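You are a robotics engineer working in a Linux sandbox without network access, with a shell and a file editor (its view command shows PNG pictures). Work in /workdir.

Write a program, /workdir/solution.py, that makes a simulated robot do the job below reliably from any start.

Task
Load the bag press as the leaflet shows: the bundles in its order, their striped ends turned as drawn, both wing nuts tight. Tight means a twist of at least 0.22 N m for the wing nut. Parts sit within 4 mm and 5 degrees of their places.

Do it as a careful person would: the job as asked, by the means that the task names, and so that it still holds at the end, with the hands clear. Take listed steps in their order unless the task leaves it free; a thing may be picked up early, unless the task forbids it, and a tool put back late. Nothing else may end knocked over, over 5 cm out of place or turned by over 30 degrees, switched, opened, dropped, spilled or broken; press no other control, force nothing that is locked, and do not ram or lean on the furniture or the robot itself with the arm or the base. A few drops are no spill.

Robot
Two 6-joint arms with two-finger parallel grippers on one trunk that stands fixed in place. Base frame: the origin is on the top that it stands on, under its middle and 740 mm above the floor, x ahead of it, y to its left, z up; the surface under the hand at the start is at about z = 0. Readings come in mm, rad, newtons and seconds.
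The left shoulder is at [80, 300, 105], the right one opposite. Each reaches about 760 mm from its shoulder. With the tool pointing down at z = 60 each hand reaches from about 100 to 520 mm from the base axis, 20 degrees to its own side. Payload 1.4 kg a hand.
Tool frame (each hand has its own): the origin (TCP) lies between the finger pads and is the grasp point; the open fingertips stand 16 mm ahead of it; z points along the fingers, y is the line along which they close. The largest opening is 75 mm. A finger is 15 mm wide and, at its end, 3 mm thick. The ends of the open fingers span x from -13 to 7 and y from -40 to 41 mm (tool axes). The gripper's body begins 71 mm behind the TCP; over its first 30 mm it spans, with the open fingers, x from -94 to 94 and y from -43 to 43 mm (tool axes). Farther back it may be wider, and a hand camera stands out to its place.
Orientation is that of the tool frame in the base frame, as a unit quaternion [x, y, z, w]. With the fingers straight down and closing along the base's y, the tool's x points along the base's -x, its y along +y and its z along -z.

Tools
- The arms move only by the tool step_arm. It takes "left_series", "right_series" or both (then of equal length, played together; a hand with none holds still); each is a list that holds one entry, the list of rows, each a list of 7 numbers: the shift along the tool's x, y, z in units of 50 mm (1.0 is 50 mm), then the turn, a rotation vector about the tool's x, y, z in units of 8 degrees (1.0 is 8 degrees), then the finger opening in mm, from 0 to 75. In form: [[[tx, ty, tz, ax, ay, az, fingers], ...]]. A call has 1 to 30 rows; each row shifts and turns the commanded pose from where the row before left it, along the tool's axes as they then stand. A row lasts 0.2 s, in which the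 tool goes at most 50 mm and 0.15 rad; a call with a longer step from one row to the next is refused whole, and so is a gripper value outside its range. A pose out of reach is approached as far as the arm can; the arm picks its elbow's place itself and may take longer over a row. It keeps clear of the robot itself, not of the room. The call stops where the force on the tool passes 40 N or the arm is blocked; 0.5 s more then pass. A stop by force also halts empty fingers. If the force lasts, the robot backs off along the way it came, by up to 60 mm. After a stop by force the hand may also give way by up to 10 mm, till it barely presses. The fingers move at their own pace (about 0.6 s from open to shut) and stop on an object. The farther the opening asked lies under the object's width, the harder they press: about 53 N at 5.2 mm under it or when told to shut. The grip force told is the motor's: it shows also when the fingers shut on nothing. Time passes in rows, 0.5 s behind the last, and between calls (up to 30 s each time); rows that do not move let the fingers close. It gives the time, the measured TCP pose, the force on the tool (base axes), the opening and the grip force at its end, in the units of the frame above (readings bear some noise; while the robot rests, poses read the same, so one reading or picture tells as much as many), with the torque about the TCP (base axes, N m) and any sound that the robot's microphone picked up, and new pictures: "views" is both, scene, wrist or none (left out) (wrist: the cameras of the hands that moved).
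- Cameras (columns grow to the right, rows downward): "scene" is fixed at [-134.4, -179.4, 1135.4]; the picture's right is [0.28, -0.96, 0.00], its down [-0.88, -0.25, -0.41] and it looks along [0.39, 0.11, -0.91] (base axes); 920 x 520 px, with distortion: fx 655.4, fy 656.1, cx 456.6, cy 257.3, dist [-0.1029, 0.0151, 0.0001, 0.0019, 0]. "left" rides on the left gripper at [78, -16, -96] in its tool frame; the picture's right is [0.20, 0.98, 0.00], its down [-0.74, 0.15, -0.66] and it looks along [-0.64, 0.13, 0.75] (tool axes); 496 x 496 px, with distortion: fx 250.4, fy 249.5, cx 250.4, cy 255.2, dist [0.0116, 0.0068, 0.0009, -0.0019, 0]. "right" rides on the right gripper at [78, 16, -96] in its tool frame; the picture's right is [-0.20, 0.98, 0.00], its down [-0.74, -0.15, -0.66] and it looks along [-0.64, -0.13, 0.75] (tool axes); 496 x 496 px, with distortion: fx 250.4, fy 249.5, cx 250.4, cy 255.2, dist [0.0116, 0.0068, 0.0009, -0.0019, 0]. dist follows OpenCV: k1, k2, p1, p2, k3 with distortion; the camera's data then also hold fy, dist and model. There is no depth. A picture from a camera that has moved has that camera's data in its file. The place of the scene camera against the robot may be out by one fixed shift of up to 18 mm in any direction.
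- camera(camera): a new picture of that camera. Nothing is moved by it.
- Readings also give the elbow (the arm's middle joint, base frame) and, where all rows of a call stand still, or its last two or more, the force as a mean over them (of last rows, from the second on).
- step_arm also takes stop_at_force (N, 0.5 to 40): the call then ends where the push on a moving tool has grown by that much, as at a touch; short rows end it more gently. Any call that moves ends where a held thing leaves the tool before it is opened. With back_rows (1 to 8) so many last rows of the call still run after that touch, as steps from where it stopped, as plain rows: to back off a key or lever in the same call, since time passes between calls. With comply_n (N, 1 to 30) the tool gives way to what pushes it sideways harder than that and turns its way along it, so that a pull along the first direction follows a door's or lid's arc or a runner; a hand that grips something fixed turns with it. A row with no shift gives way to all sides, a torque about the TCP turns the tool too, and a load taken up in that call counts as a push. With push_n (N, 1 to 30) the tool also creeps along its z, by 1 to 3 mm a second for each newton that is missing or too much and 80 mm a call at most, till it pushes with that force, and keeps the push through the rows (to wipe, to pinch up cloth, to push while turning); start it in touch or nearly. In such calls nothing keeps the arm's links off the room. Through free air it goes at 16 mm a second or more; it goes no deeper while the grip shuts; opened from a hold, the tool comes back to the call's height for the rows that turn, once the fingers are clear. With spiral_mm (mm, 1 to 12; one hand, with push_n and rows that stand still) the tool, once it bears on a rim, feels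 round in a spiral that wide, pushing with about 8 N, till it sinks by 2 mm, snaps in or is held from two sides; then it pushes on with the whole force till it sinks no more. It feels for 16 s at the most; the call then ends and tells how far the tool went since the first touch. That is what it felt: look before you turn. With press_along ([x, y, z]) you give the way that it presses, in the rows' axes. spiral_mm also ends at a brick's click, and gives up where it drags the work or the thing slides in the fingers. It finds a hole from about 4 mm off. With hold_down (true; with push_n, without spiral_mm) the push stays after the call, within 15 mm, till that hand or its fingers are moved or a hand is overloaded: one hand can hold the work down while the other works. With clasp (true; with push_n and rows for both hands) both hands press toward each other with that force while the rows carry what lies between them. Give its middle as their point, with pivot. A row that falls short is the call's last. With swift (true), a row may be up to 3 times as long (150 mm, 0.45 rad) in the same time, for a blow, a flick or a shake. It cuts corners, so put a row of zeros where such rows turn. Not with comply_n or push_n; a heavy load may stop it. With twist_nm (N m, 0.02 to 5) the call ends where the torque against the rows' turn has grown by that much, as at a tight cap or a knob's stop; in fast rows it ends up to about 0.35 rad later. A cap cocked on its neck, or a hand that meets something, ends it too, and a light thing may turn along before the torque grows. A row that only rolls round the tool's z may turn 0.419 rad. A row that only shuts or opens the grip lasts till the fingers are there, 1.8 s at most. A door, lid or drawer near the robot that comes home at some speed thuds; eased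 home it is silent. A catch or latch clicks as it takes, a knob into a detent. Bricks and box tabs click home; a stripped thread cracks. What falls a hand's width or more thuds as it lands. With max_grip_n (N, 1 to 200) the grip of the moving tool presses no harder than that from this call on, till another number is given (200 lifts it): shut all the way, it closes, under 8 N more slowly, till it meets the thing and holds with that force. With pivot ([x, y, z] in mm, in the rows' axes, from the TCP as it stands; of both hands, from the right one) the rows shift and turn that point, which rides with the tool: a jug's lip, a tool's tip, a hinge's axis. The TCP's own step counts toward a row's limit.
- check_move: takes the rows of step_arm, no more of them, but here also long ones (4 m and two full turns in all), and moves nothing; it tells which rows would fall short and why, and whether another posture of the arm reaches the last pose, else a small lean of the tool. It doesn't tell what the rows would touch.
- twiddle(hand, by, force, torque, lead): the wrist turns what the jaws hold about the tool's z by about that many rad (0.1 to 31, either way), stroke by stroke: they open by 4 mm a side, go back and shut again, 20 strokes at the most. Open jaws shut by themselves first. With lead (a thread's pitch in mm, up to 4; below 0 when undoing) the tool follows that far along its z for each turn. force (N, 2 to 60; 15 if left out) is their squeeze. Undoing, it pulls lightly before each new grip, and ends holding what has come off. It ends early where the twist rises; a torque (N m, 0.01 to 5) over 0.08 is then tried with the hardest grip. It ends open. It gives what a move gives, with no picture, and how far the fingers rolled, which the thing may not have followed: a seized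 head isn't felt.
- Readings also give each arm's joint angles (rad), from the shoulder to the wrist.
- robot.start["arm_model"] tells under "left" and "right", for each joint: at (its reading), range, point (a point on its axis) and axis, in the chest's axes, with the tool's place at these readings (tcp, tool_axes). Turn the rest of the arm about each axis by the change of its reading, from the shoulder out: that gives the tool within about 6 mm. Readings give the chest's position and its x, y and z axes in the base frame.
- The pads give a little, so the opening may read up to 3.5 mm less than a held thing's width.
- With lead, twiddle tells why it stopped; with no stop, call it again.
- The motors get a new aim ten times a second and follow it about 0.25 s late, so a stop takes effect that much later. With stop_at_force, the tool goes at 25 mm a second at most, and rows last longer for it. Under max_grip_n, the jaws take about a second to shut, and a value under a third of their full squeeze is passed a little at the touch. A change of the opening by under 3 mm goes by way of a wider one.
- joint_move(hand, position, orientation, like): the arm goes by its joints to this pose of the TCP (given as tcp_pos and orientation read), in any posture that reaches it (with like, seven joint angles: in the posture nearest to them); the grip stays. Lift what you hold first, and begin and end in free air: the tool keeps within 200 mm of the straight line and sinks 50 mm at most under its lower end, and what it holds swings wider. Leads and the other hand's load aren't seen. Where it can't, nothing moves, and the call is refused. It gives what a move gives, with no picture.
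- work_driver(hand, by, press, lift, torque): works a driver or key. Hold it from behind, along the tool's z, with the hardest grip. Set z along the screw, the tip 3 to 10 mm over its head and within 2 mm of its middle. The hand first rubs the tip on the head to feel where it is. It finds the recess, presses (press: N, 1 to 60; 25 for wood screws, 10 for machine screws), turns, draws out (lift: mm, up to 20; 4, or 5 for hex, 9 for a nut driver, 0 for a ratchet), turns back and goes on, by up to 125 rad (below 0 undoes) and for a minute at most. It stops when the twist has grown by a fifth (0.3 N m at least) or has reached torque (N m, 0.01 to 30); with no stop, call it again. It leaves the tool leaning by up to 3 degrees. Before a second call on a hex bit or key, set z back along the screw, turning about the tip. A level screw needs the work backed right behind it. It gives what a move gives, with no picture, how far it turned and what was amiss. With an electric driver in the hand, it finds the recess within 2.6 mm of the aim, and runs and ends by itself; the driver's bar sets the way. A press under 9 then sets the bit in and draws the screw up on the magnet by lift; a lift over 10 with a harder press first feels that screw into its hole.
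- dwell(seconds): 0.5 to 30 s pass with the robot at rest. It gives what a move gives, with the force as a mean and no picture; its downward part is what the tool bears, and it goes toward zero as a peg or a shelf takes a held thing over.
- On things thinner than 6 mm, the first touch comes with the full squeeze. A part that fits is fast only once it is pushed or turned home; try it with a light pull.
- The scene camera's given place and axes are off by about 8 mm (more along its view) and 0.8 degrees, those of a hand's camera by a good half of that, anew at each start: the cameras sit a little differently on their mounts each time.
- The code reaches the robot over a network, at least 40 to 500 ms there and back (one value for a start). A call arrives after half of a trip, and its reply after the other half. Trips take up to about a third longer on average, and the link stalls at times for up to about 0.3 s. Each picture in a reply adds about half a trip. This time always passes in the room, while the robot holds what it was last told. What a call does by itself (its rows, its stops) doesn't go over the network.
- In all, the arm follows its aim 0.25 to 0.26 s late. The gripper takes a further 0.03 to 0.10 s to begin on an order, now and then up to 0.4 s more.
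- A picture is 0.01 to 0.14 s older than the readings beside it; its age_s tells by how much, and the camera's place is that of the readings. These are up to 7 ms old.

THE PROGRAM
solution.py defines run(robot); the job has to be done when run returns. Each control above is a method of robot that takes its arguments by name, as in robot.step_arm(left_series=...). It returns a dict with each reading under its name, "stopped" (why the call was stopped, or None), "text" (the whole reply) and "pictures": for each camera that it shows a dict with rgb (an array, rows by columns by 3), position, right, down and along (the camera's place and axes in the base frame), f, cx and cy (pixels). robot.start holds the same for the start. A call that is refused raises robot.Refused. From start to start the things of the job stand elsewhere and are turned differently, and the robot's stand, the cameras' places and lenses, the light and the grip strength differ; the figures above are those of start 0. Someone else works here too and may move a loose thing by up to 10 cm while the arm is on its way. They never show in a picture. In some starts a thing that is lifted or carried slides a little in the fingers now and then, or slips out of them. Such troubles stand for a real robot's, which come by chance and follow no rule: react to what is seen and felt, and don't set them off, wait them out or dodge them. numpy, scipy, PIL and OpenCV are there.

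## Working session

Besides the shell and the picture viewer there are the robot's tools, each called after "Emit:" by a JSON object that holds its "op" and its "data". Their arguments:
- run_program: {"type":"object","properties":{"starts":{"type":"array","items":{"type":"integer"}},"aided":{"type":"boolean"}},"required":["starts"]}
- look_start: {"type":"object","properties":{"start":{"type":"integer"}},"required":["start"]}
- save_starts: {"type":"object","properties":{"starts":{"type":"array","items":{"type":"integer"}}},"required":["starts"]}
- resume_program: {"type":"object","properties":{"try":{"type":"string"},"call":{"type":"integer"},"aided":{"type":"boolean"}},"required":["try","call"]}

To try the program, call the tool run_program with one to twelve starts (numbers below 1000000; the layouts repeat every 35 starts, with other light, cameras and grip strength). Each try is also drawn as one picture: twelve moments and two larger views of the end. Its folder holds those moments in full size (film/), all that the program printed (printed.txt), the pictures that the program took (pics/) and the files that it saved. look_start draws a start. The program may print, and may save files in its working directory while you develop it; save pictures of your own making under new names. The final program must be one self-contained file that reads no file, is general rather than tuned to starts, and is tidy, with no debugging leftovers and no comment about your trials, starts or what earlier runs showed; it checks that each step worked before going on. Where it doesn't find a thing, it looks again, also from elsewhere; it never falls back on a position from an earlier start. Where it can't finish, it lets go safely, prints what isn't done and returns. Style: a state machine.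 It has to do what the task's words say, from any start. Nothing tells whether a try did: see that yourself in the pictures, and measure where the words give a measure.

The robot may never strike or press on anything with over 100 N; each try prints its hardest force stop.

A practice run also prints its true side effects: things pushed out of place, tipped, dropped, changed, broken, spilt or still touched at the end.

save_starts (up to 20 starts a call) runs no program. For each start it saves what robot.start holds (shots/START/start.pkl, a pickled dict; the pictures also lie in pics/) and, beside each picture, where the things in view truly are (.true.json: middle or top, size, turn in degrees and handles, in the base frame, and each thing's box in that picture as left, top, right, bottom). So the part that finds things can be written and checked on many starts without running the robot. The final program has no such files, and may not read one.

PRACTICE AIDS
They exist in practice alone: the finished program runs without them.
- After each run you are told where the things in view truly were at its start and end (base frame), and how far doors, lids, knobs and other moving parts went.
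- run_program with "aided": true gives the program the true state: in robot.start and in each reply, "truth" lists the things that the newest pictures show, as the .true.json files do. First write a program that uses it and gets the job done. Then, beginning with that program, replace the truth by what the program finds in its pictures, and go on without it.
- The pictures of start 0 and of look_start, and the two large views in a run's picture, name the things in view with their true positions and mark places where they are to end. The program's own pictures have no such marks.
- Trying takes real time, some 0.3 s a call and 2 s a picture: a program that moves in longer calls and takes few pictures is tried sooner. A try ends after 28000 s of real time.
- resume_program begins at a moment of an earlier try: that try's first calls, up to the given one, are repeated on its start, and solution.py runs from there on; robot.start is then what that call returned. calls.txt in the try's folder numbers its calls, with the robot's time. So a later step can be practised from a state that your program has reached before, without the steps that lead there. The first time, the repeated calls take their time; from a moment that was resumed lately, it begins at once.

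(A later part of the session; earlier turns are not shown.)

```bash
cd /workdir && cat src/h_job.py
```

```text
from g_arms import *
# ------------------------------------------------------------------------------------------
# The job, as a state machine: each state is a method that returns the next state.
# ------------------------------------------------------------------------------------------

SURVEY_POINTS = [(330, 60), (330, 220), (450, 120), (380, 420), (330, -80), (200, 100), (180, 420)]
DRAWN_BANDS = np.array([(-51., 227.), (152., 234.), (-51., 153.)])
HOPS = np.vstack([[0, 0], circle(1.2, n=6), circle(2.2, n=10)])
TIGHT_READING = 0.65
ON_STACK, IN_FINGERS = np.array([1, 1, 0.3, 0.003, 0.003, 0.01]), np.array([1.5, 1.5, 0.8, 0.01, 0.015, 0.02])
NUDGED = np.array([2, 2, 0, 0, 0, 0.02])
PATIENCE = collections.defaultdict(lambda: 16, survey=4, search=7, recover=10, regrip=80, stroke=80)


def read_panel(world, shot, near):
    """The colour of the bundle drawn about at near, and whether its stripe is on the right; None if that is not plain."""
    def points(middles, along, across):
        places = middles[:, None] + grid(along, across) @ [[1, -0.165], [0.4, 1]]
        return apply(inv(world.camera(shot)) @ world.leaflet.pose, on_leaflet(places))

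    def ink(middles, along, across=(-1, 1)):
        return np.log(shot.colour(shot.project(points(middles, along, across))) + 4)

    middles = near + grid(*[np.arange(-22, 23)] * 2)
    paper = ink(middles, np.outer((1, -1), (8, 10, 12, 14)).ravel()).mean(1)
    flank = ink(middles, np.outer((1, -1), (9, 13, 17, 21)).ravel(), [-6.5]).mean(1) - paper
    band = ink(middles, (-3, 0, 3)).mean(1) - paper
    best = (np.ptp(band, axis=1) - flank.mean(1)).argmax()
    middle, band = middles[[best]], band[best] - band[best].mean()
    hues = np.array([(red, 0, blue) for red, blue, _ in (TONES[colour][0] for colour in COLOURS)])
    match = unit(hues - hues.mean(1, keepdims=True)) @ band
    left, right = (np.percentile((ink(middle, sign * np.arange(15, 23))[0] - paper[best]) @ unit(band), 85) for sign in (-1, 1))
    if (flank[best].mean() < -0.5 and match.max() > 0.15 and max(left, right) > 0.04 + 2 * abs(min(left, right))
            and not world.hidden(shot, points(middle, np.arange(-24, 25, 4), [0])[0]).any()):
        return COLOURS[match.argmax()], right > left
    return None


class Step:
    """One part to be fitted: its name and its seat in the press's frame, whose x runs to the right."""

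    def __init__(self, name, seat):
        self.name, self.seat = name, seat

    def __str__(self):
        x = self.seat[0, 3]
        return f'fit the {"right " if x > 0 else "left " if x < 0 else ""}{self.name}'


class Job:
    def __init__(self, robot):
        self.robot, self.world = robot, World()
        self.note(robot.start)
        self.arms = {side: Arm(self, side) for side in SIDES}
        self.arm = self.arms['left']
        self.steps = self.part = self.carry = self.origin = self.last_seen = self.attempt = self.offset = None
        self.axis = self.tilt = self.yaw = self.yaw_start = self.yaw_end = None
        self.shots, self.viewed, self.balked, self.to_tighten = [], [], [], []
        self.visits = collections.Counter()

    def run(self):
        """Pass from state to state.  Within one step of the job, no state is entered more often than PATIENCE allows."""
        state = self.begin
        while state:
            name = state.__name__
            self.visits[name] += 1
            try:
                state = state() if self.visits[name] <= PATIENCE[name] else self.give_up()
            except (Setback, self.robot.Refused) as trouble:
                print(f'Setback in {name}: {trouble}')
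                state = self.recover

    # What several states need.

    def note(self, reply):
        self.reply = reply
        self.world.follow({side: read_joints(reply, side) for side in SIDES})
        return reply

    @property
    def seat(self):
        return self.world.press.pose @ self.steps[0].seat

    def spaces(self, without=None):
        return {side: Space(self.world, side, without, self.balked) for side in SIDES}

    def balk(self):
        """Do not come at the part in the same way again."""
        if self.attempt:
            self.balked.append(self.attempt)
        self.attempt = None

    def park(self, side):
        if sweep(self.arms[side].joints - PARKED[side]) > 25:
            self.arms[side].travel(PARKED[side])

    def use(self, side):
        self.park(other(side))
        self.arm = self.arms[side]

    def shoot(self, camera):
        return Shot(self.robot.camera(camera=camera)['pictures'][camera], camera, self.reply)

    def look(self, thing, scene=False):
        """Learn from new pictures.  Loose parts that they do not show where expected are looked for."""
        world, shots = self.world, [self.shoot(camera) for camera in [self.arm.side] + ['scene'] * scene]
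        if thing.hand and not world.find_in_fingers(shots[0], thing) and thing.long and self.carry.final:
            raise Setback(f'the {thing} lies askew in the fingers')
        loose = [part for part in world.parts if not (part.hand or part.fitted or part.pose is None)]
        for part in loose:
            world.doubt(part, 0.1 * NUDGED)
        sightings = [world.see(shot) for shot in shots]
        for part in loose:
            own = [sighting[part] for sighting in sightings]
            if not any(sighting.confirmed for sighting in own) and (part is thing or any(sighting.refuted for sighting in own)):
                world.doubt(part, 2 * NUDGED)
                if not any(world.see(shot, [part])[part].likely for shot in shots):
                    part.lose()
                    world.find(shots, part)

    def peer_at(self, point, distances, merit, sides=SIDES):
        """A hand's picture of point, from a new view that merit(tools, sights) rates well; None if there is none."""
        options = []
        for side in sides:
            space = Space(self.world, side)
            q = space.views(point, distances)
            novelty = np.min([np.full(len(q), 500.)] + [norm(q - old) * 300 for owner, old in self.viewed if owner == side], 0)
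            merits = novelty + merit(space.model.tool(q), unit(point - space.model.camera(q)[:, :3, 3]))
            options += [(value, side, posture) for value, posture in zip(merits, q) if value > 0]
        if not options:
            return None
        _, side, posture = max(options, key=lambda option: option[0])
        self.viewed.append((side, posture))
        self.use(side)
        self.arm.grip(OPEN)
        self.arm.travel(posture)
        return self.shoot(side)

    def is_bare(self, points):
        """Which points of the table some picture has shown empty."""
        bare = np.zeros(points.shape[:-1], bool)
        for shot in self.shots:
            seen = apply(inv(self.world.camera(shot)), points)
            bare |= shot.shows(seen) & (shot.tone(shot.project(seen)) == TONE['table'])
        return bare

    def find_missing(self, shots):
        for thing in self.world.things:
            if thing.pose is None:
                self.world.find(shots, thing)
        self.note(self.reply)

    # Getting to know the table and the leaflet.

    def begin(self):
        """Lift both hands and swing them aside."""
        for side, arm in self.arms.items():
            arm.swing(np.r_[arm.joints[0], PARKED[side][1:]], PARKED[side])
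        return self.survey

    def survey(self):
        """Find the things, and learn each arm's errors from pictures taken high over the table."""
        def high_up(tools, sights):
            return np.where((tools[:, 2, 3] > 225) & (tools[:, 0, 3] < 400), -400 * sights[:, 2], -np.inf)

        world = self.world = World()
        self.shots, self.viewed = [self.shoot('scene')], []
        self.find_missing(self.shots)
        votes = dict.fromkeys(world.things, 0)
        for side, sign in zip(SIDES, (1, -1)):
            shots = [self.peer_at(np.array([x, sign * y, 0.]), range(350, 651, 50), high_up, [side]) for x, y in SURVEY_POINTS]
            shots = [shot for shot in shots if shot]
            self.park(side)
            world.find_mount(shots)
            sightings = [item for shot in shots for item in world.see(shot).items() if item[1].length > 20]
            for thing, sighting in sightings:
                votes[thing] += sighting.confirmed - sighting.refuted
            if sum(sighting.confirmed for _, sighting in sightings) < max(10, 0.6 * len(sightings)):
                raise Setback(f'the {side} camera does not agree with the rest')
            self.shots += shots
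        for thing in world.things:
            if votes[thing] < 0:
                thing.pose = None
        self.find_missing(self.shots)
        if world.press.pose is None or world.leaflet.pose is None:
            raise Setback('the press or the leaflet is not in sight')
        if world.press.pose[:2, 1] @ world.press.pose[:2, 3] < 0:
            world.turn_round(world.press)
        return self.calibrate

    def calibrate(self):
        """Learn each arm's errors more closely, in postures like those of the work."""
        def low_down(tools, sights):
            return np.where(tools[:, 2, 3] > 100, -500 * tools[:, 2, 2] - 300, -np.inf)

        for side in reversed(SIDES):
            own = sorted((part.pose[:3, 3] for part in self.world.parts if part.pose is not None),
                         key=lambda point: norm(point - apply(FOOT[side], [350, 0, 0])))
            for point in [*own[:2], *apply(self.world.press.pose, [(x, 0, PRESS_TOP) for x in (-ROD_X, 0, ROD_X)])]:
                if shot := self.peer_at(point, (220, 270, 320), low_down, [side]):
                    self.world.see(shot)
                    self.find_missing([shot])
                    self.shots.append(shot)
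        return self.read_leaflet

    def read_leaflet(self):
        """Read off the order of the bundles and the side of each stripe, and list the steps."""
        leaflet, layers = self.world.leaflet, []
        facing = leaflet.pose[:3, :3] @ [np.sin(60 * DEG), 0, -np.cos(60 * DEG)]
        for band in DRAWN_BANDS:
            for _ in range(4):
                shot = self.peer_at(apply(leaflet.pose, on_leaflet(band)), (230, 280, 330),
                                    lambda tools, sights: 1500 * (sights @ facing - 0.5))
                if shot and (reading := read_panel(self.world, shot, band)):
                    layers.append(reading)
                    break
        if sorted(colour for colour, _ in layers) != sorted(COLOURS):
            raise Setback('the leaflet cannot be made out')
        print('The leaflet shows:', ', '.join(f'{colour} striped to the {SIDES[int(right)]}' for colour, right in layers))
        self.steps, z = [], PRESS_TOP
        for (colour, right), cover in zip(layers, ('board', 'board', 'beam')):
            self.steps += [Step(f'{colour} bundle', flat(0, 0, 0 if right else np.pi, z)), Step(cover, shift(z=z + HEIGHT['bundle']))]
            z += HEIGHT['bundle'] + HEIGHT[cover]
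        for kind, z in (('sleeve', z), ('washer', z + HEIGHT['sleeve']), ('nut', NUT_START)):
            self.steps += [Step(kind, shift(x, 0, z)) for x in pair(ROD_X)]
        return self.next_step

    def search(self):
        """Look for the part that is needed: from above with the arms out of the way, then from elsewhere with the hands."""
        def learn(shot):
            self.world.see(shot)
            self.find_missing([shot])
            if self.part and self.part.pose is None and self.part.kind == 'bundle':
                self.world.find([shot], self.part, self.seat[2, 3])

        for side in (self.arm.side, other(self.arm.side)):
            self.park(side)
        learn(self.shoot('scene'))
        points = [np.array([x, sign * y, 0.]) for x, y in SURVEY_POINTS for sign in (1, -1)]
        near = self.seat[:3, 3] if self.last_seen is None else self.last_seen
        for point in sorted([near * [1, 1, 0]] * 2 + points, key=lambda point: norm(point - near)):
            if not self.candidates() and (shot := self.peer_at(point, (250, 330, 410), lambda tools, sights: -600 * sights[:, 2])):
                learn(shot)
        return self.plan

    # Bringing a part to its seat.

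    def candidates(self):
        """The parts that could serve for the present step, the nearest first."""
        parts = [part for part in self.world.parts if str(part) == self.steps[0].name and not part.fitted and part.pose is not None]
        return sorted(parts, key=lambda part: norm(part.pose[:2, 3] - self.seat[:2, 3]))

    def next_step(self):
        self.visits.clear()
        self.balked, self.viewed = [], []
        self.part = self.last_seen = self.attempt = None
        return self.plan if self.steps else self.reach_nut if self.to_tighten else self.finish

    def plan(self):
        """Choose the part, the hand and the hold, with a free way there and on to the goal."""
        if not self.candidates():
            return self.search
        if self.visits['plan'] > 4:
            self.balk()
        for part in self.candidates():
            for _ in range(5):
                spaces = self.spaces(part)
                carry = plan_carry(spaces, part, self.seat, self.is_bare)
                if carry is None:
                    break
                space, width = spaces[carry.side], span(part.kind, carry.hold)
                start, goal = space.model.joints(np.array([shift(z=HOVER) @ part.pose, carry.at(carry.top)]) @ carry.hold)
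                part.hold, self.attempt = carry.hold, (carry.side, start)
                if space.route(start, space.model.upward(goal, HEADROOM)[-1], width, part) is not None:
                    self.part, self.carry, self.last_seen = part, carry, part.pose[:3, 3]
                    return self.approach
                self.balk()
        self.balked = []
        raise Setback(f'no hand can fetch the {self.steps[0].name}')

    def approach(self):
        """Hover over the part and make sure that it still lies where it was seen."""
        part, carry = self.part, self.carry
        self.use(carry.side)
        self.arm.grip(span(part.kind, carry.hold) + SPARE)
        self.arm.travel(self.attempt[1])
        return self.descend if self.all_as_it_was(scene=part.long) else self.plan

    def all_as_it_was(self, scene=False):
        """Look whether the part, and what lies about it, is still where the plan had it."""
        part = self.part
        before = {thing: thing.pose for thing in self.world.parts
                  if thing.pose is not None and norm(thing.pose[:3, 3] - part.pose[:3, 3]) < 250}
        self.world.doubt(part, NUDGED * [1, 1, 1, 1, 1, 1 if part.long else 4])
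        self.look(part, scene)
        return all(thing.pose is not None and norm(thing.pose[:3, 3] - was[:3, 3]) < 5 for thing, was in before.items()) and (
            part.round or gap(part.pose, before[part])[1] < 3 * DEG)

    def descend(self):
        """Bring the fingertips down to just over the part, then beside it, looking each time."""
        arm, part, hold = self.arm, self.part, self.carry.hold
        over = HEIGHT[part.kind] - TIP_HEIGHT[part.kind] + 5
        hover = arm.tool
        arm.line(shift(z=over + 8) @ part.pose @ hold, shift(z=over) @ part.pose @ hold)
        if self.all_as_it_was():
            goal = part.pose @ hold
            arm.creep(shift(z=[over, over / 2, 3, 0]) @ goal, within=1.2)
            if gap(arm.tool, goal)[0] > 3:
                raise Setback('the hand does not get down to the part')
            if self.all_as_it_was():
                return self.take
        arm.line(shift(z=hover[2, 3] - arm.tool[2, 3]) @ arm.tool)
        return self.plan

    def grips(self, hold):
        return -6 < self.arm.reading('gripper_width') - span(self.part.kind, hold) < 3

    def take(self):
        """Shut the fingers on the part and lift it, away from whatever it may touch."""
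        arm, part = self.arm, self.part
        arm.grip(0)
        if not self.grips(self.carry.hold):
            raise Setback('the fingers missed the part')
        self.world.place(part, part.pose, IN_FINGERS * [1, 1, 1, 1, 1, 8 if part.kind == 'nut' else 1], arm.side)
        self.origin = Space(self.world, arm.side).way_off(part, span(part.kind, part.hold)) @ part.pose
        self.visits['bring'] = 0
        arm.line(*shift(z=[8, HOVER]) @ self.origin @ part.hold)
        self.look(part, scene=part.long)
        return self.bring

    def way(self, heights):
        """The tool's poses that hold the part at these heights over its goal."""
        return self.offset @ self.carry.at(heights) @ self.part.hold

    def bring(self):
        """Carry the part to over its goal, as it now lies in the fingers; if it will not do so, back to where it lay."""
        arm, part, hold = self.arm, self.part, self.part.hold
        space, carry = Space(self.world, arm.side), self.carry
        if carry.final:
            (_, carry), = ways_to_seat(space, part.kind, self.seat, hold[None])
        if carry is None or self.visits['bring'] > 3:
            carry = Carry(space, hold, self.origin, final=False)
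        self.carry, self.offset = carry, np.eye(4)
        arm.travel(arm.model.upward(arm.model.joints(self.way(carry.top)), HEADROOM * carry.final)[-1])
        self.look(part, scene=part.long)
        if not carry.final:
            return self.lower
        if np.greater(gap(hold, part.hold), (4, 2.5 * DEG)).any():
            return self.bring
        arm.swing(arm.model.joints(self.way(carry.top)))
        if part.kind == 'bundle':
            return self.lower
        self.look(part, scene=part.long)
        return self.thread

    def press_down(self, z):
        """Command the part down to the height z, whatever it meets on the way."""
        tools = self.way(np.linspace(self.part.pose[2, 3], z, 5))
        self.arm.shove(tools[[1, 2, 3, 4, 4]] @ inv(tools[0]))

    def sinks(self, depth):
        """Press the part to depth under the rods' tops.  Returns whether each of its holes follows."""
        part = self.part
        self.press_down(ROD_TOP - depth)
        self.look(part, scene=part.long)
        return apply(part.pose, [(x * part.long, 0, 0) for x in pair(ROD_X)])[:, 2].max() < ROD_TOP - 0.37 * depth

    def thread(self):
        """Feel the part onto the rods: where it stands on their tops, lift it and try a little aside."""
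        arm, part = self.arm, self.part
        for hop in HOPS * (1.6 if part.long else 1):
            self.offset = shift(*hop)
            tools = self.way([ENTRY, ROD_TOP + 4, ROD_TOP + 2.5, ROD_TOP + 1])
            arm.line(tools[0], step=5)
            arm.creep(tools)
            if self.sinks(6) and (part.kind == 'nut' or self.sinks(14)):
                return self.start_nut if part.kind == 'nut' else self.lower
        self.visits['bring'] += 3
        raise Setback(f'the {part} does not go onto the rods')

    def lower(self):
        """Bring the part down onto what is to bear it."""
        arm, part, carry = self.arm, self.part, self.carry
        z, aimed = carry.goal[2, 3], part.kind == 'bundle' and carry.final
        if part.pose[2, 3] > z + 12:
            heights = np.linspace(min(part.pose[2, 3], carry.top), z + (20 if aimed else 8), 6)[1:]
            arm.line(*self.way(heights), step=12, stop_at_force=20)
        if aimed:
            self.look(part, scene=True)
            arm.line(self.way(z + 8), step=6)
            arm.creep(self.way(z + np.array([8, 5, 2, -0.5])))
        else:
            self.press_down(z - 1)
        if carry.final and abs(part.pose[2, 3] - z) > 3:
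            raise Setback(f'the {part} does not come to rest at its height')
        return self.release

    def release(self):
        """Let go and rise."""
        arm, part, carry = self.arm, self.part, self.carry
        z, width = carry.goal[2, 3], span(part.kind, part.hold)
        tools = self.way(np.linspace(z, min(carry.top, z + 90), 5)[1:])
        self.world.place(part, flat(*part.pose[:2, 3], yaw_of(part.pose), z), ON_STACK)
        part.fitted, self.attempt = carry.final, None
        arm.grip(width + SPARE)
        arm.line(*tools, step=25)
        self.look(part, scene=part.long)
        return self.inspect if carry.final else self.plan

    def inspect(self):
        """End the step.  What no rod holds, or was not felt onto one, is first checked from the side."""
        part, along = self.part, self.seat[:3, 0]
        if part.kind == 'bundle' or not part.fitted:
            for _ in range(3):
                shot = self.peer_at(apply(part.pose, [0, 0, HEIGHT[part.kind] + 3]), (190, 230, 270),
                                    lambda tools, sights: 1500 * (0.5 - abs(sights @ along)), [self.arm.side])
                self.world.doubt(part, NUDGED)
                if self.world.see(shot := shot or self.shoot('scene'))[part].confirmed:
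                    break
            else:
                part.lose()
            part.fitted = part.pose is not None and (
                part.kind != 'bundle' or np.less(gap(part.pose, self.seat), (2.5, 3 * DEG)).all())
            if not part.fitted:
                return self.search if part.pose is None else self.plan
        if part.kind == 'nut':
            self.to_tighten = [part] + self.to_tighten + [part] * len(self.to_tighten)
        self.steps.pop(0)
        return self.next_step

    # The nuts.

    def start_nut(self):
        """Give the nut its first turn with the hand that brought it."""
        nut, opening = self.part, span('nut', self.part.hold) + SPARE
        self.axis, angles = self.seat[:2, 3], -np.arange(1, 21) * 6 * DEG
        free = Space(self.world, self.arm.side).rate(self.screwing(angles) @ self.arm.tool, shift(z=[0, 5]), opening, 'stack') > 0
        nut.fitted = True
        if count := np.argmin(np.r_[free, False]):
            self.arm.shove(self.screwing(angles[:count]), twist_nm=0.35)
        self.let_go_of_nut(opening)
        self.arm.rise(15)
        return self.inspect

    def screwing(self, angles):
        """The motions of the nut along its thread."""
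        return flat(*self.axis, angles, LEAD * angles / (2 * np.pi)) @ shift(*-self.axis)

    def let_go_of_nut(self, opening):
        nut = self.part
        self.world.place(nut, flat(*self.axis, yaw_of(nut.pose), np.clip(nut.pose[2, 3], NUT_HOME, NUT_START)), ON_STACK * [0.3, 0.3, 1, 1, 1, 15])
        self.arm.grip(opening)

    def nut_grasp(self, yaws):
        """The tool round the nut at yaws: low on the hub, or higher on the wings' tips where these lie across."""
        across = abs(wrap(yaws - yaw_of(self.part.pose), np.pi)) > 45 * DEG
        return flat(*self.axis, yaws, self.part.pose[2, 3]) @ grasp(np.where(across, WING_TIPS, HUB_TIPS), self.tilt + 0 * yaws)

    def reach_nut(self):
        """Bring the hand that turns the nut best down round it, open."""
        nut = self.part = self.to_tighten[0]
        rods = apply(self.world.press.pose, [(x, 0, 0) for x in pair(ROD_X)])[:, :2]
        self.axis = rods[norm(rods - nut.pose[:2, 3]).argmin()]
        strokes = plan_strokes(self.spaces(nut), nut)
        if strokes is None:
            self.balked = []
            raise Setback('no hand can turn the nut')
        side, self.tilt, self.yaw_end, self.yaw_start = strokes
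        self.use(side)
        self.arm.grip(AROUND_WINGS)
        self.yaw = (self.yaw_start + self.yaw_end) / 2
        tool = self.nut_grasp(np.array(self.yaw))
        self.attempt = side, self.arm.model.upward(self.arm.model.joints(tool), 15)[-1]
        self.arm.travel(self.attempt[1])
        self.arm.line(tool, step=6)
        return self.regrip

    def regrip(self):
        """See how the wings stand, swing back as far as a grip on the hub or on the wings' tips allows, and shut."""
        arm, nut = self.arm, self.part
        self.look(nut)
        yaws = np.arange(self.yaw_start, self.yaw_end, -DEG)
        askew = abs(wrap(yaws - yaw_of(nut.pose), np.pi))
        yaw = yaws[((askew < 20 * DEG) | (askew > 83 * DEG)).argmax()]
        tools = self.nut_grasp(np.linspace(self.yaw, yaw, int(abs(yaw - self.yaw) / 0.125) + 2)[1:])
        arm.relax()
        arm.run(arm.model.joints(tools))
        arm.relax()
        self.yaw = yaw
        arm.grip(0)
        if not self.grips(inv(nut.pose) @ tools[-1]):
            self.world.doubt(nut, [0, 0, 0, 0, 0, 0.4])
            raise Setback('the fingers missed the nut')
        self.world.place(nut, nut.pose, ON_STACK, arm.side)
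        return self.stroke

    def turn_nut(self, angles, **options):
        before = self.arm.tool
        reply = self.arm.shove(self.screwing(angles), **options)
        self.yaw += yaw_of(self.arm.tool @ inv(before))
        return reply

    def stroke(self):
        """Turn the nut clockwise as far as the arm reaches, or till the twist rises."""
        rows = int((self.yaw - self.yaw_end) / (6 * DEG)) + 1
        if self.turn_nut(np.linspace(0, self.yaw_end - self.yaw, rows + 1)[1:], twist_nm=0.35)['stopped']:
            return self.tighten
        self.let_go_of_nut(AROUND_WINGS)
        return self.regrip

    def tighten(self):
        """Go on in small steps till the twist is well over what is asked, and let go without turning back."""
        arm, nut = self.arm, self.part
        while arm.reading('ft_torque')[2] < TIGHT_READING and self.yaw > self.yaw_end:
            self.turn_nut(np.array([-1, -2, -2]) * DEG)
        tight = arm.reading('ft_torque')[2] >= TIGHT_READING
        self.let_go_of_nut(AROUND_WINGS)
        if not tight:
            return self.regrip
        self.look(nut)
        if nut.pose[2, 3] > NUT_HOME + 2:
            raise Setback('the nut sticks before it is down')
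        arm.rise(15)
        self.to_tighten.pop(0)
        return self.next_step

    # Trouble and the end.

    def get_clear(self):
        """Open the fingers, if they are shut, and rise."""
        arm, part = self.arm, self.part
        if arm.opening == 0:
            arm.grip(span(part.kind, self.carry.hold) + SPARE if self.steps else AROUND_WINGS)
        arm.rise(min(HOVER, 260 - arm.tool[2, 3]))

    def recover(self):
        """Get clear, work out where the part is, and take up the step again."""
        arm, part = self.arm, self.part
        self.note(self.robot.dwell(seconds=1))
        if arm.load and not part.fitted and self.grips(part.hold):
            arm.rise(self.carry.top - part.pose[2, 3])
            return self.bring
        if arm.load and part.fitted:
            self.let_go_of_nut(0)
        if arm.load:
            self.last_seen, seat = part.pose[:3, 3], self.seat
            if norm(self.last_seen[:2] - seat[:2, 3]) < 30:
                self.world.place(part, flat(*seat[:2, 3], yaw_of(part.pose), seat[2, 3]), ON_STACK * [2, 2, 1, 1, 1, 5])
                self.get_clear()
                return self.inspect
            part.lose()
        else:
            self.balk()
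        self.get_clear()
        if not self.steps:
            return self.begin if self.steps is None else self.next_step if part is None else self.reach_nut
        if part and part.fitted:
            return self.inspect
        if part:
            part.lose()
        return self.search

    def give_up(self):
        """Set down what is held, get clear as far as may be, and say what is left undone."""
        def set_down():
            if (part := self.arm.load) and not part.fitted:
                self.arm.line(shift(z=-part.pose[2, 3]) @ self.arm.tool, stop_at_force=10)

        def leave():
            if self.arm.load:
                self.arm.load.lose()
            self.park(self.arm.side)

        for move in (set_down, self.get_clear, leave):
            with contextlib.suppress(Setback, self.robot.Refused):
                move()
        print('Not done:', 'the whole job' if self.steps is None else ', '.join([*map(str, self.steps), 'tighten the nuts']))

    def finish(self):
        for side in (self.arm.side, other(self.arm.side)):
            self.park(side)
        print('The press is loaded and both nuts are tight.')


def run(robot):
    Job(robot).run()
```

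```bash
cd /workdir && cat src/a_geometry.py src/b_kinematics.py src/c_shapes.py
```

```text
import collections
import contextlib
import itertools

import cv2
import numpy as np
from scipy.sparse.csgraph import dijkstra
from scipy.spatial import ConvexHull
from scipy.spatial.transform import Rotation

# ------------------------------------------------------------------------------------------
# Geometry.  Lengths are in mm, angles in rad; a pose is a 4 x 4 matrix, or a stack of them.
# ------------------------------------------------------------------------------------------

DEG = np.pi / 180
UP = np.array([0., 0., 1.])


def shift(x=0., y=0., z=0.):
    x, y, z = np.broadcast_arrays(x, y, z)
    T = np.tile(np.eye(4), x.shape + (1, 1))
    T[..., :3, 3] = np.stack([x, y, z], -1)
    return T


def spin(axis, angle):
    """The turn about the x (0), y (1) or z (2) axis."""
    i, j = (axis + 1) % 3, (axis + 2) % 3
    T = np.tile(np.eye(4), np.shape(angle) + (1, 1))
    T[..., i, i] = T[..., j, j] = np.cos(angle)
    T[..., j, i] = np.sin(angle)
    T[..., i, j] = -np.sin(angle)
    return T


def flat(x, y, yaw, z=0.):
    return shift(x, y, z) @ spin(2, yaw)


def pose(R, p):
    T = np.eye(4)
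    T[:3, :3], T[:3, 3] = R, p
    return T


def twist(v):
    """The pose of a shift v[:3] and a rotation vector v[3:]."""
    return pose(cv2.Rodrigues(np.array(v[3:], float))[0], v[:3])


def untwist(T):
    return np.r_[T[:3, 3], Rotation.from_matrix(T[:3, :3]).as_rotvec()]


def inv(T):
    out = np.zeros_like(T)
    out[..., :3, :3] = np.swapaxes(T[..., :3, :3], -1, -2)
    out[..., :3, 3:] = -out[..., :3, :3] @ T[..., :3, 3:]
    out[..., 3, 3] = 1
    return out


def apply(T, points):
    return np.asarray(points, float) @ np.swapaxes(T[..., :3, :3], -1, -2) + (T[:3, 3] if T.ndim == 2 else T[..., None, :3, 3])


def norm(v):
    return np.linalg.norm(v, axis=-1)


def unit(v):
    return v / (norm(v)[..., None] + 1e-12)


def wrap(angle, period=2 * np.pi):
    return (angle + period / 2) % period - period / 2


def yaw_of(T):
    return np.arctan2(T[1, 0], T[0, 0])


def lean_of(T):
    return np.arccos(np.clip(T[2, 2], -1, 1))


def gap(A, B):
    """The distance and the angle between two poses."""
    v = untwist(inv(A) @ B)
    return norm(v[:3]), norm(v[3:])


def between(A, B, step, turn=0.1):
    """Poses along the straight way from A to B, without A."""
    v = untwist(inv(A) @ B)
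    n = int(max(norm(v[:3]) / step, norm(v[3:]) / turn)) + 1
    return np.array([A @ twist(v * k / n) for k in range(1, n + 1)])


def grid(*axes):
    return np.array(list(itertools.product(*axes)), float)


DOWN = spin(1, np.pi)


def aim(point, yaw, tilt=0., roll=0.):
    """The tool at point, facing yaw (away from its camera), its fingers tilted forward from straight down."""
    point = np.asarray(point, float)
    return flat(point[..., 0], point[..., 1], yaw, point[..., 2]) @ spin(1, -tilt) @ spin(0, roll) @ DOWN


from a_geometry import *
# ------------------------------------------------------------------------------------------
# The arms' kinematics, and a model of how the true hand and its camera differ from the readings.
# Joints: base yaw, shoulder, elbow, wrist pitch, wrist side, roll.
# ------------------------------------------------------------------------------------------

SIDES = ('left', 'right')
FOOT = {'left': flat(60., 300., 0.), 'right': flat(60., -300., 0.)}
CAMERA = {'left': twist([78.2, -16.3, -96.4, -0.5991, -0.4886, 1.3024]),
          'right': twist([78.3, 16.0, -95.6, -0.5146, -0.6307, 1.6906])}
SHOULDER, UPPER_ARM, FOREARM, WRIST, HAND, CRANK, ELBOW_BEND = (20., 105.), 264., 252.2, 74., 166.3, 44., 0.24
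JOINT_LOW = np.array([-2.58, -1.535, 0.45, -1.535, -1.535, -2.059])
JOINT_HIGH = np.array([2.58, 2.059, 3.054, 1.535, 1.535, 2.059])


def links(q):
    """The frames of shoulder, elbow, wrist, wrist side joint and tool, from the arm's foot."""
    q = np.moveaxis(q, -1, 0)
    shoulder = spin(2, q[0]) @ shift(SHOULDER[0], 0, SHOULDER[1]) @ spin(1, q[1])
    elbow = shoulder @ shift(z=UPPER_ARM) @ spin(1, q[2] - ELBOW_BEND)
    wrist = elbow @ shift(z=FOREARM) @ spin(1, q[3] + ELBOW_BEND)
    side = wrist @ shift(z=WRIST) @ spin(0, q[4])
    return shoulder, elbow, wrist, side, side @ spin(2, q[5]) @ shift(CRANK, 0, HAND)


def joints_for(T):
    """The joints that put the tool at T, from the arm's foot; NaN where T is out of reach."""
    W = (T @ [-CRANK, 0, -HAND, 1])[..., :3]
    yaw = np.arctan2(W[..., 1], W[..., 0])
    L = spin(2, -yaw) @ T
    pitch = np.arctan2(L[..., 0, 2], L[..., 2, 2]) % (2 * np.pi)
    side = -np.arcsin(np.clip(L[..., 1, 2], -1, 1))
    M = spin(0, -side) @ spin(1, -pitch) @ L
    r = norm(W[..., :2]) - SHOULDER[0] - WRIST * np.sin(pitch)
    h = W[..., 2] - SHOULDER[1] - WRIST * np.cos(pitch)
    c = (r * r + h * h - UPPER_ARM ** 2 - FOREARM ** 2) / (2 * UPPER_ARM * FOREARM)
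    elbow = np.arccos(np.where(abs(c) <= 1, c, np.nan))
    shoulder = np.arctan2(r, h) - np.arctan2(FOREARM * np.sin(elbow), UPPER_ARM + FOREARM * np.cos(elbow))
    elbow = elbow + ELBOW_BEND
    return np.stack([yaw, shoulder, elbow, pitch - shoulder - elbow, side, np.arctan2(M[..., 1, 0], M[..., 0, 0])], -1)


def slack(q):
    """How far the joints are from their nearest limit; negative beyond it or out of reach."""
    return np.nan_to_num(np.minimum(q - JOINT_LOW, JOINT_HIGH - q).min(-1), nan=-1.)


def sweep(change):
    """About how far a change of the joints moves the hand and what it holds."""
    return norm(change * [450, 450, 400, 280, 220, 150])


def weight_on_joints(q):
    """The arm's own weight as a torque on each joint, scaled to about one."""
    upper, fore, hand = q[..., 1], q[..., 1] + q[..., 2] - ELBOW_BEND, q[..., 1:4].sum(-1)
    wrist = np.sin(hand) * np.cos(q[..., 4])
    elbow = 2.3 * np.sin(fore) + 0.9 * wrist
    return np.stack([0 * hand, (3 * np.sin(upper) + elbow) / 5, elbow / 3, wrist, -np.cos(hand) * np.sin(q[..., 4]), 0 * hand], -1)


class ArmModel:
    """Errors of one arm: its foot's place, its joints' zeros, their sag under weight, its camera's mount,
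    and a small rest that holds only near the present posture."""
    SPREAD = np.r_[0, 2, 4, 0.01, 0.02, 0, [0.05] * 6, 0, [0.015] * 4, 0, [0.8] * 3, [0.006] * 3, [0.4] * 3, [0.0015] * 3]

    def __init__(self, side, errors):
        self.side, self.errors = side, errors
        self.foot = FOOT[side] @ twist(errors[:6])
        self.mount = twist(errors[18:24]) @ CAMERA[side]
        self.rest = twist(errors[24:])

    def bend(self, q):
        return self.errors[6:12] + self.errors[12:18] * weight_on_joints(q)

    def frames(self, q):
        *frames, tool = (self.foot @ T for T in links(q + self.bend(q)))
        return frames + [tool @ self.rest]

    def tool(self, q):
        return self.frames(q)[-1]

    def camera(self, q):
        return self.tool(q) @ self.mount

    def joints(self, T):
        q = true = joints_for(inv(self.foot) @ T @ inv(self.rest))
        for _ in range(2):
            q = true - self.bend(q)
        return q

    def upward(self, q, height):
        """Postures that lift the tool from q by height: straight up while the arm can, then by leaning back at the shoulder."""
        tool, heights = self.tool(q), np.linspace(0, height, int(height / 8) + 2)
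        postures = np.vstack([q, self.joints(shift(z=heights[1:]) @ tool)])
        last = np.argmin(np.r_[slack(postures[1:]) > 0.04, False])
        reach = norm(tool[:2, 3] - self.foot[:2, 3]) - SHOULDER[0]
        postures[last:] = postures[last] - np.outer(heights[last:] - heights[last], [0, 1 / max(reach, 150), 0, 0, 0, 0])
        return postures[1:]


def read_joints(reply, side):
    j, sign = reply[side + '_joint angles'], -1 if side == 'left' else 1
    q = np.array([sign * j[0], j[1], j[3], j[4], sign * (j[5] - np.pi / 2), sign * j[6]])
    fine = joints_for(inv(FOOT[side]) @ pose(links(q)[-1][:3, :3], reply[side + '_tcp_pos']))
    return fine if abs(fine - q).max() < 0.01 else q


from b_kinematics import *
# ------------------------------------------------------------------------------------------
# Shapes, for finding things in pictures and for keeping clear of them.
# A part's frame lies in the middle of its underside, with x along its length.
# ------------------------------------------------------------------------------------------


class Solid:
    """A convex body: its face planes, and points along its edges with the two faces that meet there."""

    def __init__(self, corners, step=10., tones=0):
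        hull = ConvexHull(corners)
        self.tones, self.corners, self.area = tones, hull.points[hull.vertices], hull.area
        self.planes = np.unique(hull.equations.round(5), axis=0)
        self.middle = (hull.min_bound + hull.max_bound) / 2
        self.radius = norm(self.corners - self.middle).max()
        rows = []
        for i, k in itertools.product(range(len(hull.simplices)), range(3)):
            j = hull.neighbors[i, k]
            a, b = hull.points[np.delete(hull.simplices[i], k)]
            one, other = hull.equations[[i, j], :3]
            if i < j and one @ other < 0.9999 and norm(b - a) > 0.5:
                n = max(round(norm(b - a) / step), 1)
                along = (b - a) / n * np.sign(np.cross(one, other) @ (b - a))
                rows += [[a + (b - a) * (m + 0.5) / n, along, one, other] for m in range(n)]
        self.edge, self.along, self.face_a, self.face_b = np.swapaxes(rows, 0, 1)
        self.points = np.vstack([self.corners, self.edge])

    def distance(self, points):
        return (self.planes[:, :3] @ points.reshape(-1, 3).T + self.planes[:, 3:]).max(0).reshape(points.shape[:-1])

    def outline(self, eye):
        """Points and directions of the edges that bound the body as seen from eye."""
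        a, b = (((eye - self.edge) * face).sum(1) > 0 for face in (self.face_a, self.face_b))
        return self.edge[a != b], (self.along * np.where(a, 1, -1)[:, None])[a != b]

    def hides(self, eye, points, margin=-0.3):
        """Which points lie behind or inside the body, grown by margin."""
        outside = self.planes[:, :3] @ eye + self.planes[:, 3] - margin
        rate = (points - eye) @ self.planes[:, :3].T
        at = -outside / np.where(abs(rate) < 1e-9, 1e-9, rate)
        return np.where(rate < 0, at, 0).max(1).clip(0) < np.where(rate >= 0, at, 1).min(1).clip(max=1)


def box(x, y, z, step=10., tones=0):
    return Solid(grid(x, y, z), step, tones)


def prism(outline, z, step=10., tones=0):
    return Solid([[*p, h] for p in outline for h in z], step, tones)


def circle(radius, x=0., n=24):
    a = np.arange(n) * 2 * np.pi / n
    return np.c_[x + radius * np.cos(a), radius * np.sin(a)]


def pair(half):
    return -half, half


ROD_X, ROD_TOP, ROD_RADIUS, PRESS_TOP = 115., 176., 5., 30.
NUT_START, NUT_HOME, LEAD = 172., 163., 1.5
HEIGHT = {'bundle': 20., 'board': 9., 'beam': 18., 'sleeve': 30., 'washer': 8., 'nut': 26.}
WIDTH = {'bundle': 52., 'board': 54., 'beam': 54., 'sleeve': 22., 'washer': 34., 'nut': 21.}
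LENGTH = {'bundle': 180., 'board': 270., 'beam': 280., 'sleeve': 22., 'washer': 34., 'nut': 54.}
LONG, ROUND = ('bundle', 'board', 'beam'), ('sleeve', 'washer')

BULK = {kind: [box(pair(LENGTH[kind] / 2), pair(WIDTH[kind] / 2), (0, HEIGHT[kind]))] for kind in HEIGHT}
BULK.update({kind: [prism(circle(WIDTH[kind] / 2 + 0.5, n=8), (0, HEIGHT[kind]))] for kind in ROUND})
BULK['press'] = [box(pair(145), pair(45), (0, PRESS_TOP)), box(pair(165), pair(12), (0, 6))]
BULK['press'] += [prism(circle(ROD_RADIUS + 0.5, x, 6), (PRESS_TOP, ROD_TOP)) for x in pair(ROD_X)]
BULK['ream'] = [box(pair(150), pair(100), (0, 30), 20)]
BULK['leaflet'] = [Solid([[x, y, z] for y in pair(211) for x, z in ((-1, 0), (195, 0), (147, 267), (160, 267))], 20)]

TRUNK = [(np.eye(4), solid) for solid in (
    prism(circle(52, n=12), (0, 50), 20), prism(circle(36, n=8), (50, 105), 20),
    Solid([[*p, z] for x, z in ((0, 105), (-100, 700)) for p in circle(22, x, 6)], 20))]
TRUNK += [(FOOT[side], solid) for side in SIDES
          for solid in (box(pair(46), pair(110), (-10, 32), 20), prism(circle(46, n=8), (0, 140), 20))]
LINK_BULK = [box(pair(36), pair(42), (-35, 300), 30), box((-75, 36), pair(38), (-35, 285), 30),
             box((-106, 36), pair(33), (-10, 106), 20)]


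def hand_bulk(side):
    y = CAMERA[side][1, 3]
    lens = apply(pose(CAMERA[side][:3, :3], [85, y, -110]), grid(*[pair(12.5)] * 3))
    stalk = np.vstack([[x, u, z] + grid([0], pair(5), pair(5)) for x, u, z in ((-14, 0, -123), (80, y, -112))])
    return [box((-96, 7), pair(48), (-84, -58)), box((-100, -70), pair(15), (-108, -84)),
            prism(circle(33, -CRANK, 6), (-200, -84), 20), Solid(lens), Solid(stalk)]


def mirrored(corners):
    """A left finger's body and its mirror image, each with the way that it slides to open."""
    return [(sign, Solid(np.array(corners) * [1, sign, 1])) for sign in (1, -1)]


FINGER_EDGE = np.array([(7, 13.3, -25), (7, 7.4, -10.5), (7, 2.7, 16), (7, 0, 16), (-5.2, 0, 16), (-29, 0, -15)])
HAND_BULK = {side: hand_bulk(side) for side in SIDES}
FINGER_BULK = mirrored([(7, 0, 16), (-6, 0, 16), (7, 3.5, 16), (-6, 3.5, 16), (7, 0, -42), (-95, 0, -42), (7, 22, -42), (-95, 14, -42)])
FINGER_BULK += mirrored([(x, y, z) for x, y in ((7, 0), (7, 35), (-95, 0), (-95, 27)) for z in (-66, -39)])


def body_of(side, frames, opening):
    """The poses and solids of an arm's links, hand and fingers."""
    tool = frames[-1]
    return (list(zip(frames, LINK_BULK)) + [(tool, solid) for solid in HAND_BULK[side]]
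            + [(tool @ shift(y=sign * opening / 2), solid) for sign, solid in FINGER_BULK])


def separation(T, solid, U, other, limit):
    """The gaps between a solid at the poses T and another at U, where they are under limit."""
    M = inv(U) @ T
    gaps = np.full(len(M), float(limit))
    near = other.distance(apply(M, solid.middle[None])[:, 0]) < solid.radius + limit
    if near.any():
        near[near] = solid.distance(apply(inv(M[near]), other.middle[None])[:, 0]) < other.radius + limit
    if near.any():
        gaps[near] = np.minimum(other.distance(apply(M[near], solid.points)).min(1),
                                solid.distance(apply(inv(M[near]), other.points)).min(1)).clip(max=limit)
    return gaps


TONES = {'table': [(-.18, -.13, 100), (-.2, -.14, 72)], 'grey': [(.02, -.02, 180), (0., -.01, 105)],
         'black': [(-.01, -.02, 65), (-.07, -.05, 50), (-.17, -.14, 36), (0., -.05, 25)], 'pine': [(.21, -.37, 145), (.2, -.44, 110)],
         'oak': [(.32, -.3, 90), (.22, -.3, 48), (.36, -.4, 70)], 'orange': [(.58, -.77, 115), (.48, -.62, 130)],
         'purple': [(.35, .6, 105), (.22, .36, 130)], 'pink': [(.44, .15, 145), (.3, .1, 165)],
         'brass': [(.15, -.6, 90), (.02, -.55, 55), (.12, -.9, 60), (.2, -.75, 130)]}
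TONE = {name: 1 << k for k, name in enumerate([*TONES, 'darker', 'shiny'])}
COLOURS = ('orange', 'purple', 'pink')
WOOD, PLAIN = TONE['pine'] | TONE['oak'], TONE['grey'] | TONE['black']


def on_leaflet(places):
    """Points of the leaning sheet, from how far they lie to the right of its middle and up from its lower edge."""
    return np.asarray(places) @ [[0, -1, 0], [np.cos(60 * DEG), 0, np.sin(60 * DEG)]]


def looks(kind, colour):
    """The coloured solids that make up a thing's picture."""
    def hole(radius, x=0., z=HEIGHT.get(kind)):
        return prism(circle(radius, x, 16), (z - 0.02, z), tones=TONE['darker'])

    if kind == 'bundle':
        flap = [(x, y) for x, half in ((-17.5, 26), (-74, 26), (-90, 10)) for y in pair(half)]
        return [box(pair(17.5), pair(26), (0, 20), 6, TONE[colour]), box((65, 77), pair(25.5), (19.98, 20), 6, TONE[colour]),
                box((17.5, 90), pair(26), (0, 20), 6, PLAIN), prism(flap, (0, 20), 6, PLAIN)]
    if kind in ('board', 'beam'):
        return [Solid(BULK[kind][0].corners, 6, TONE['pine' if kind == 'board' else 'oak']), hole(6, ROD_X), hole(6, -ROD_X)]
    if kind == 'sleeve':
        return [prism(circle(11), (0, 30), 3, TONE['black'] | TONE['darker'])]
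    if kind == 'washer':
        return [prism(circle(16.9), (7.98, 8), 3, PLAIN | TONE['shiny']), hole(5.5)]
    if kind == 'nut':
        wing = [(9, 2), (19, 5), (24, 10), (27, 17), (26, 22), (24, 26), (17, 24), (9, 12)]
        return [prism(circle(10.5), (0, 13), 3, TONE['brass'])] + [
            Solid([(sign * x, y, z) for x, z in wing for y in pair(2.5)], 3, TONE['brass']) for sign in (1, -1)]
    if kind == 'press':
        base = [grid(pair(145 - bevel), pair(45 - bevel), [z]) for bevel, z in ((2, 0), (0, 2), (0, 27), (3, PRESS_TOP))]
        return [Solid(np.vstack(base), 8, TONE['oak'])] + [
            Solid([[*p, z] for less, z in ((0, PRESS_TOP), (0, ROD_TOP - 1), (1, ROD_TOP)) for p in circle(ROD_RADIUS - less, x)], 6, PLAIN)
            for x in pair(ROD_X)]
    if kind == 'leaflet':
        base = [(-197, 216), (-185, 229), (-109, 216), (-109, 208), (-118, 196), (-197, 210)]
        layers = (base, 0.1, WOOD), (grid((112, 192), (35, 60)), 0.1, WOOD), (grid(pair(211), (0, 303)), 2, TONE['grey'])
        return [Solid(np.vstack([on_leaflet(outline) + [x, 0, 0] for x in (0, depth)]), 12, tones) for outline, depth, tones in layers]
    return [box(x, pair(100), (0, 30), 15, tones) for x, tones in ((pair(20), WOOD), ((20, 150), PLAIN), ((-150, -20), PLAIN))]


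class Thing:
    """Something on the table.  Its pose is None while it is not known where it is; its last place on the table is still avoided."""

    def __init__(self, kind, colour=None):
        self.kind, self.colour, self.looks = kind, colour, looks(kind, colour)
        self.pose = self.last_pose = self.hand = self.hold = None
        self.fitted, self.round, self.long = kind == 'press', kind in ROUND, kind in LONG
        self.edge_noise = 3. if kind in ('leaflet', 'ream') else 0.6

    def __str__(self):
        return f'{self.colour} {self.kind}' if self.colour else self.kind

    def lose(self):
        if self.pose is not None:
            self.last_pose = None if self.pose[2, 3] > 10 else self.pose
        self.pose = self.hand = None

    def bulk(self):
        place = self.last_pose if self.pose is None else self.pose
        return [] if place is None else [(place, solid) for solid in BULK[self.kind]]
```

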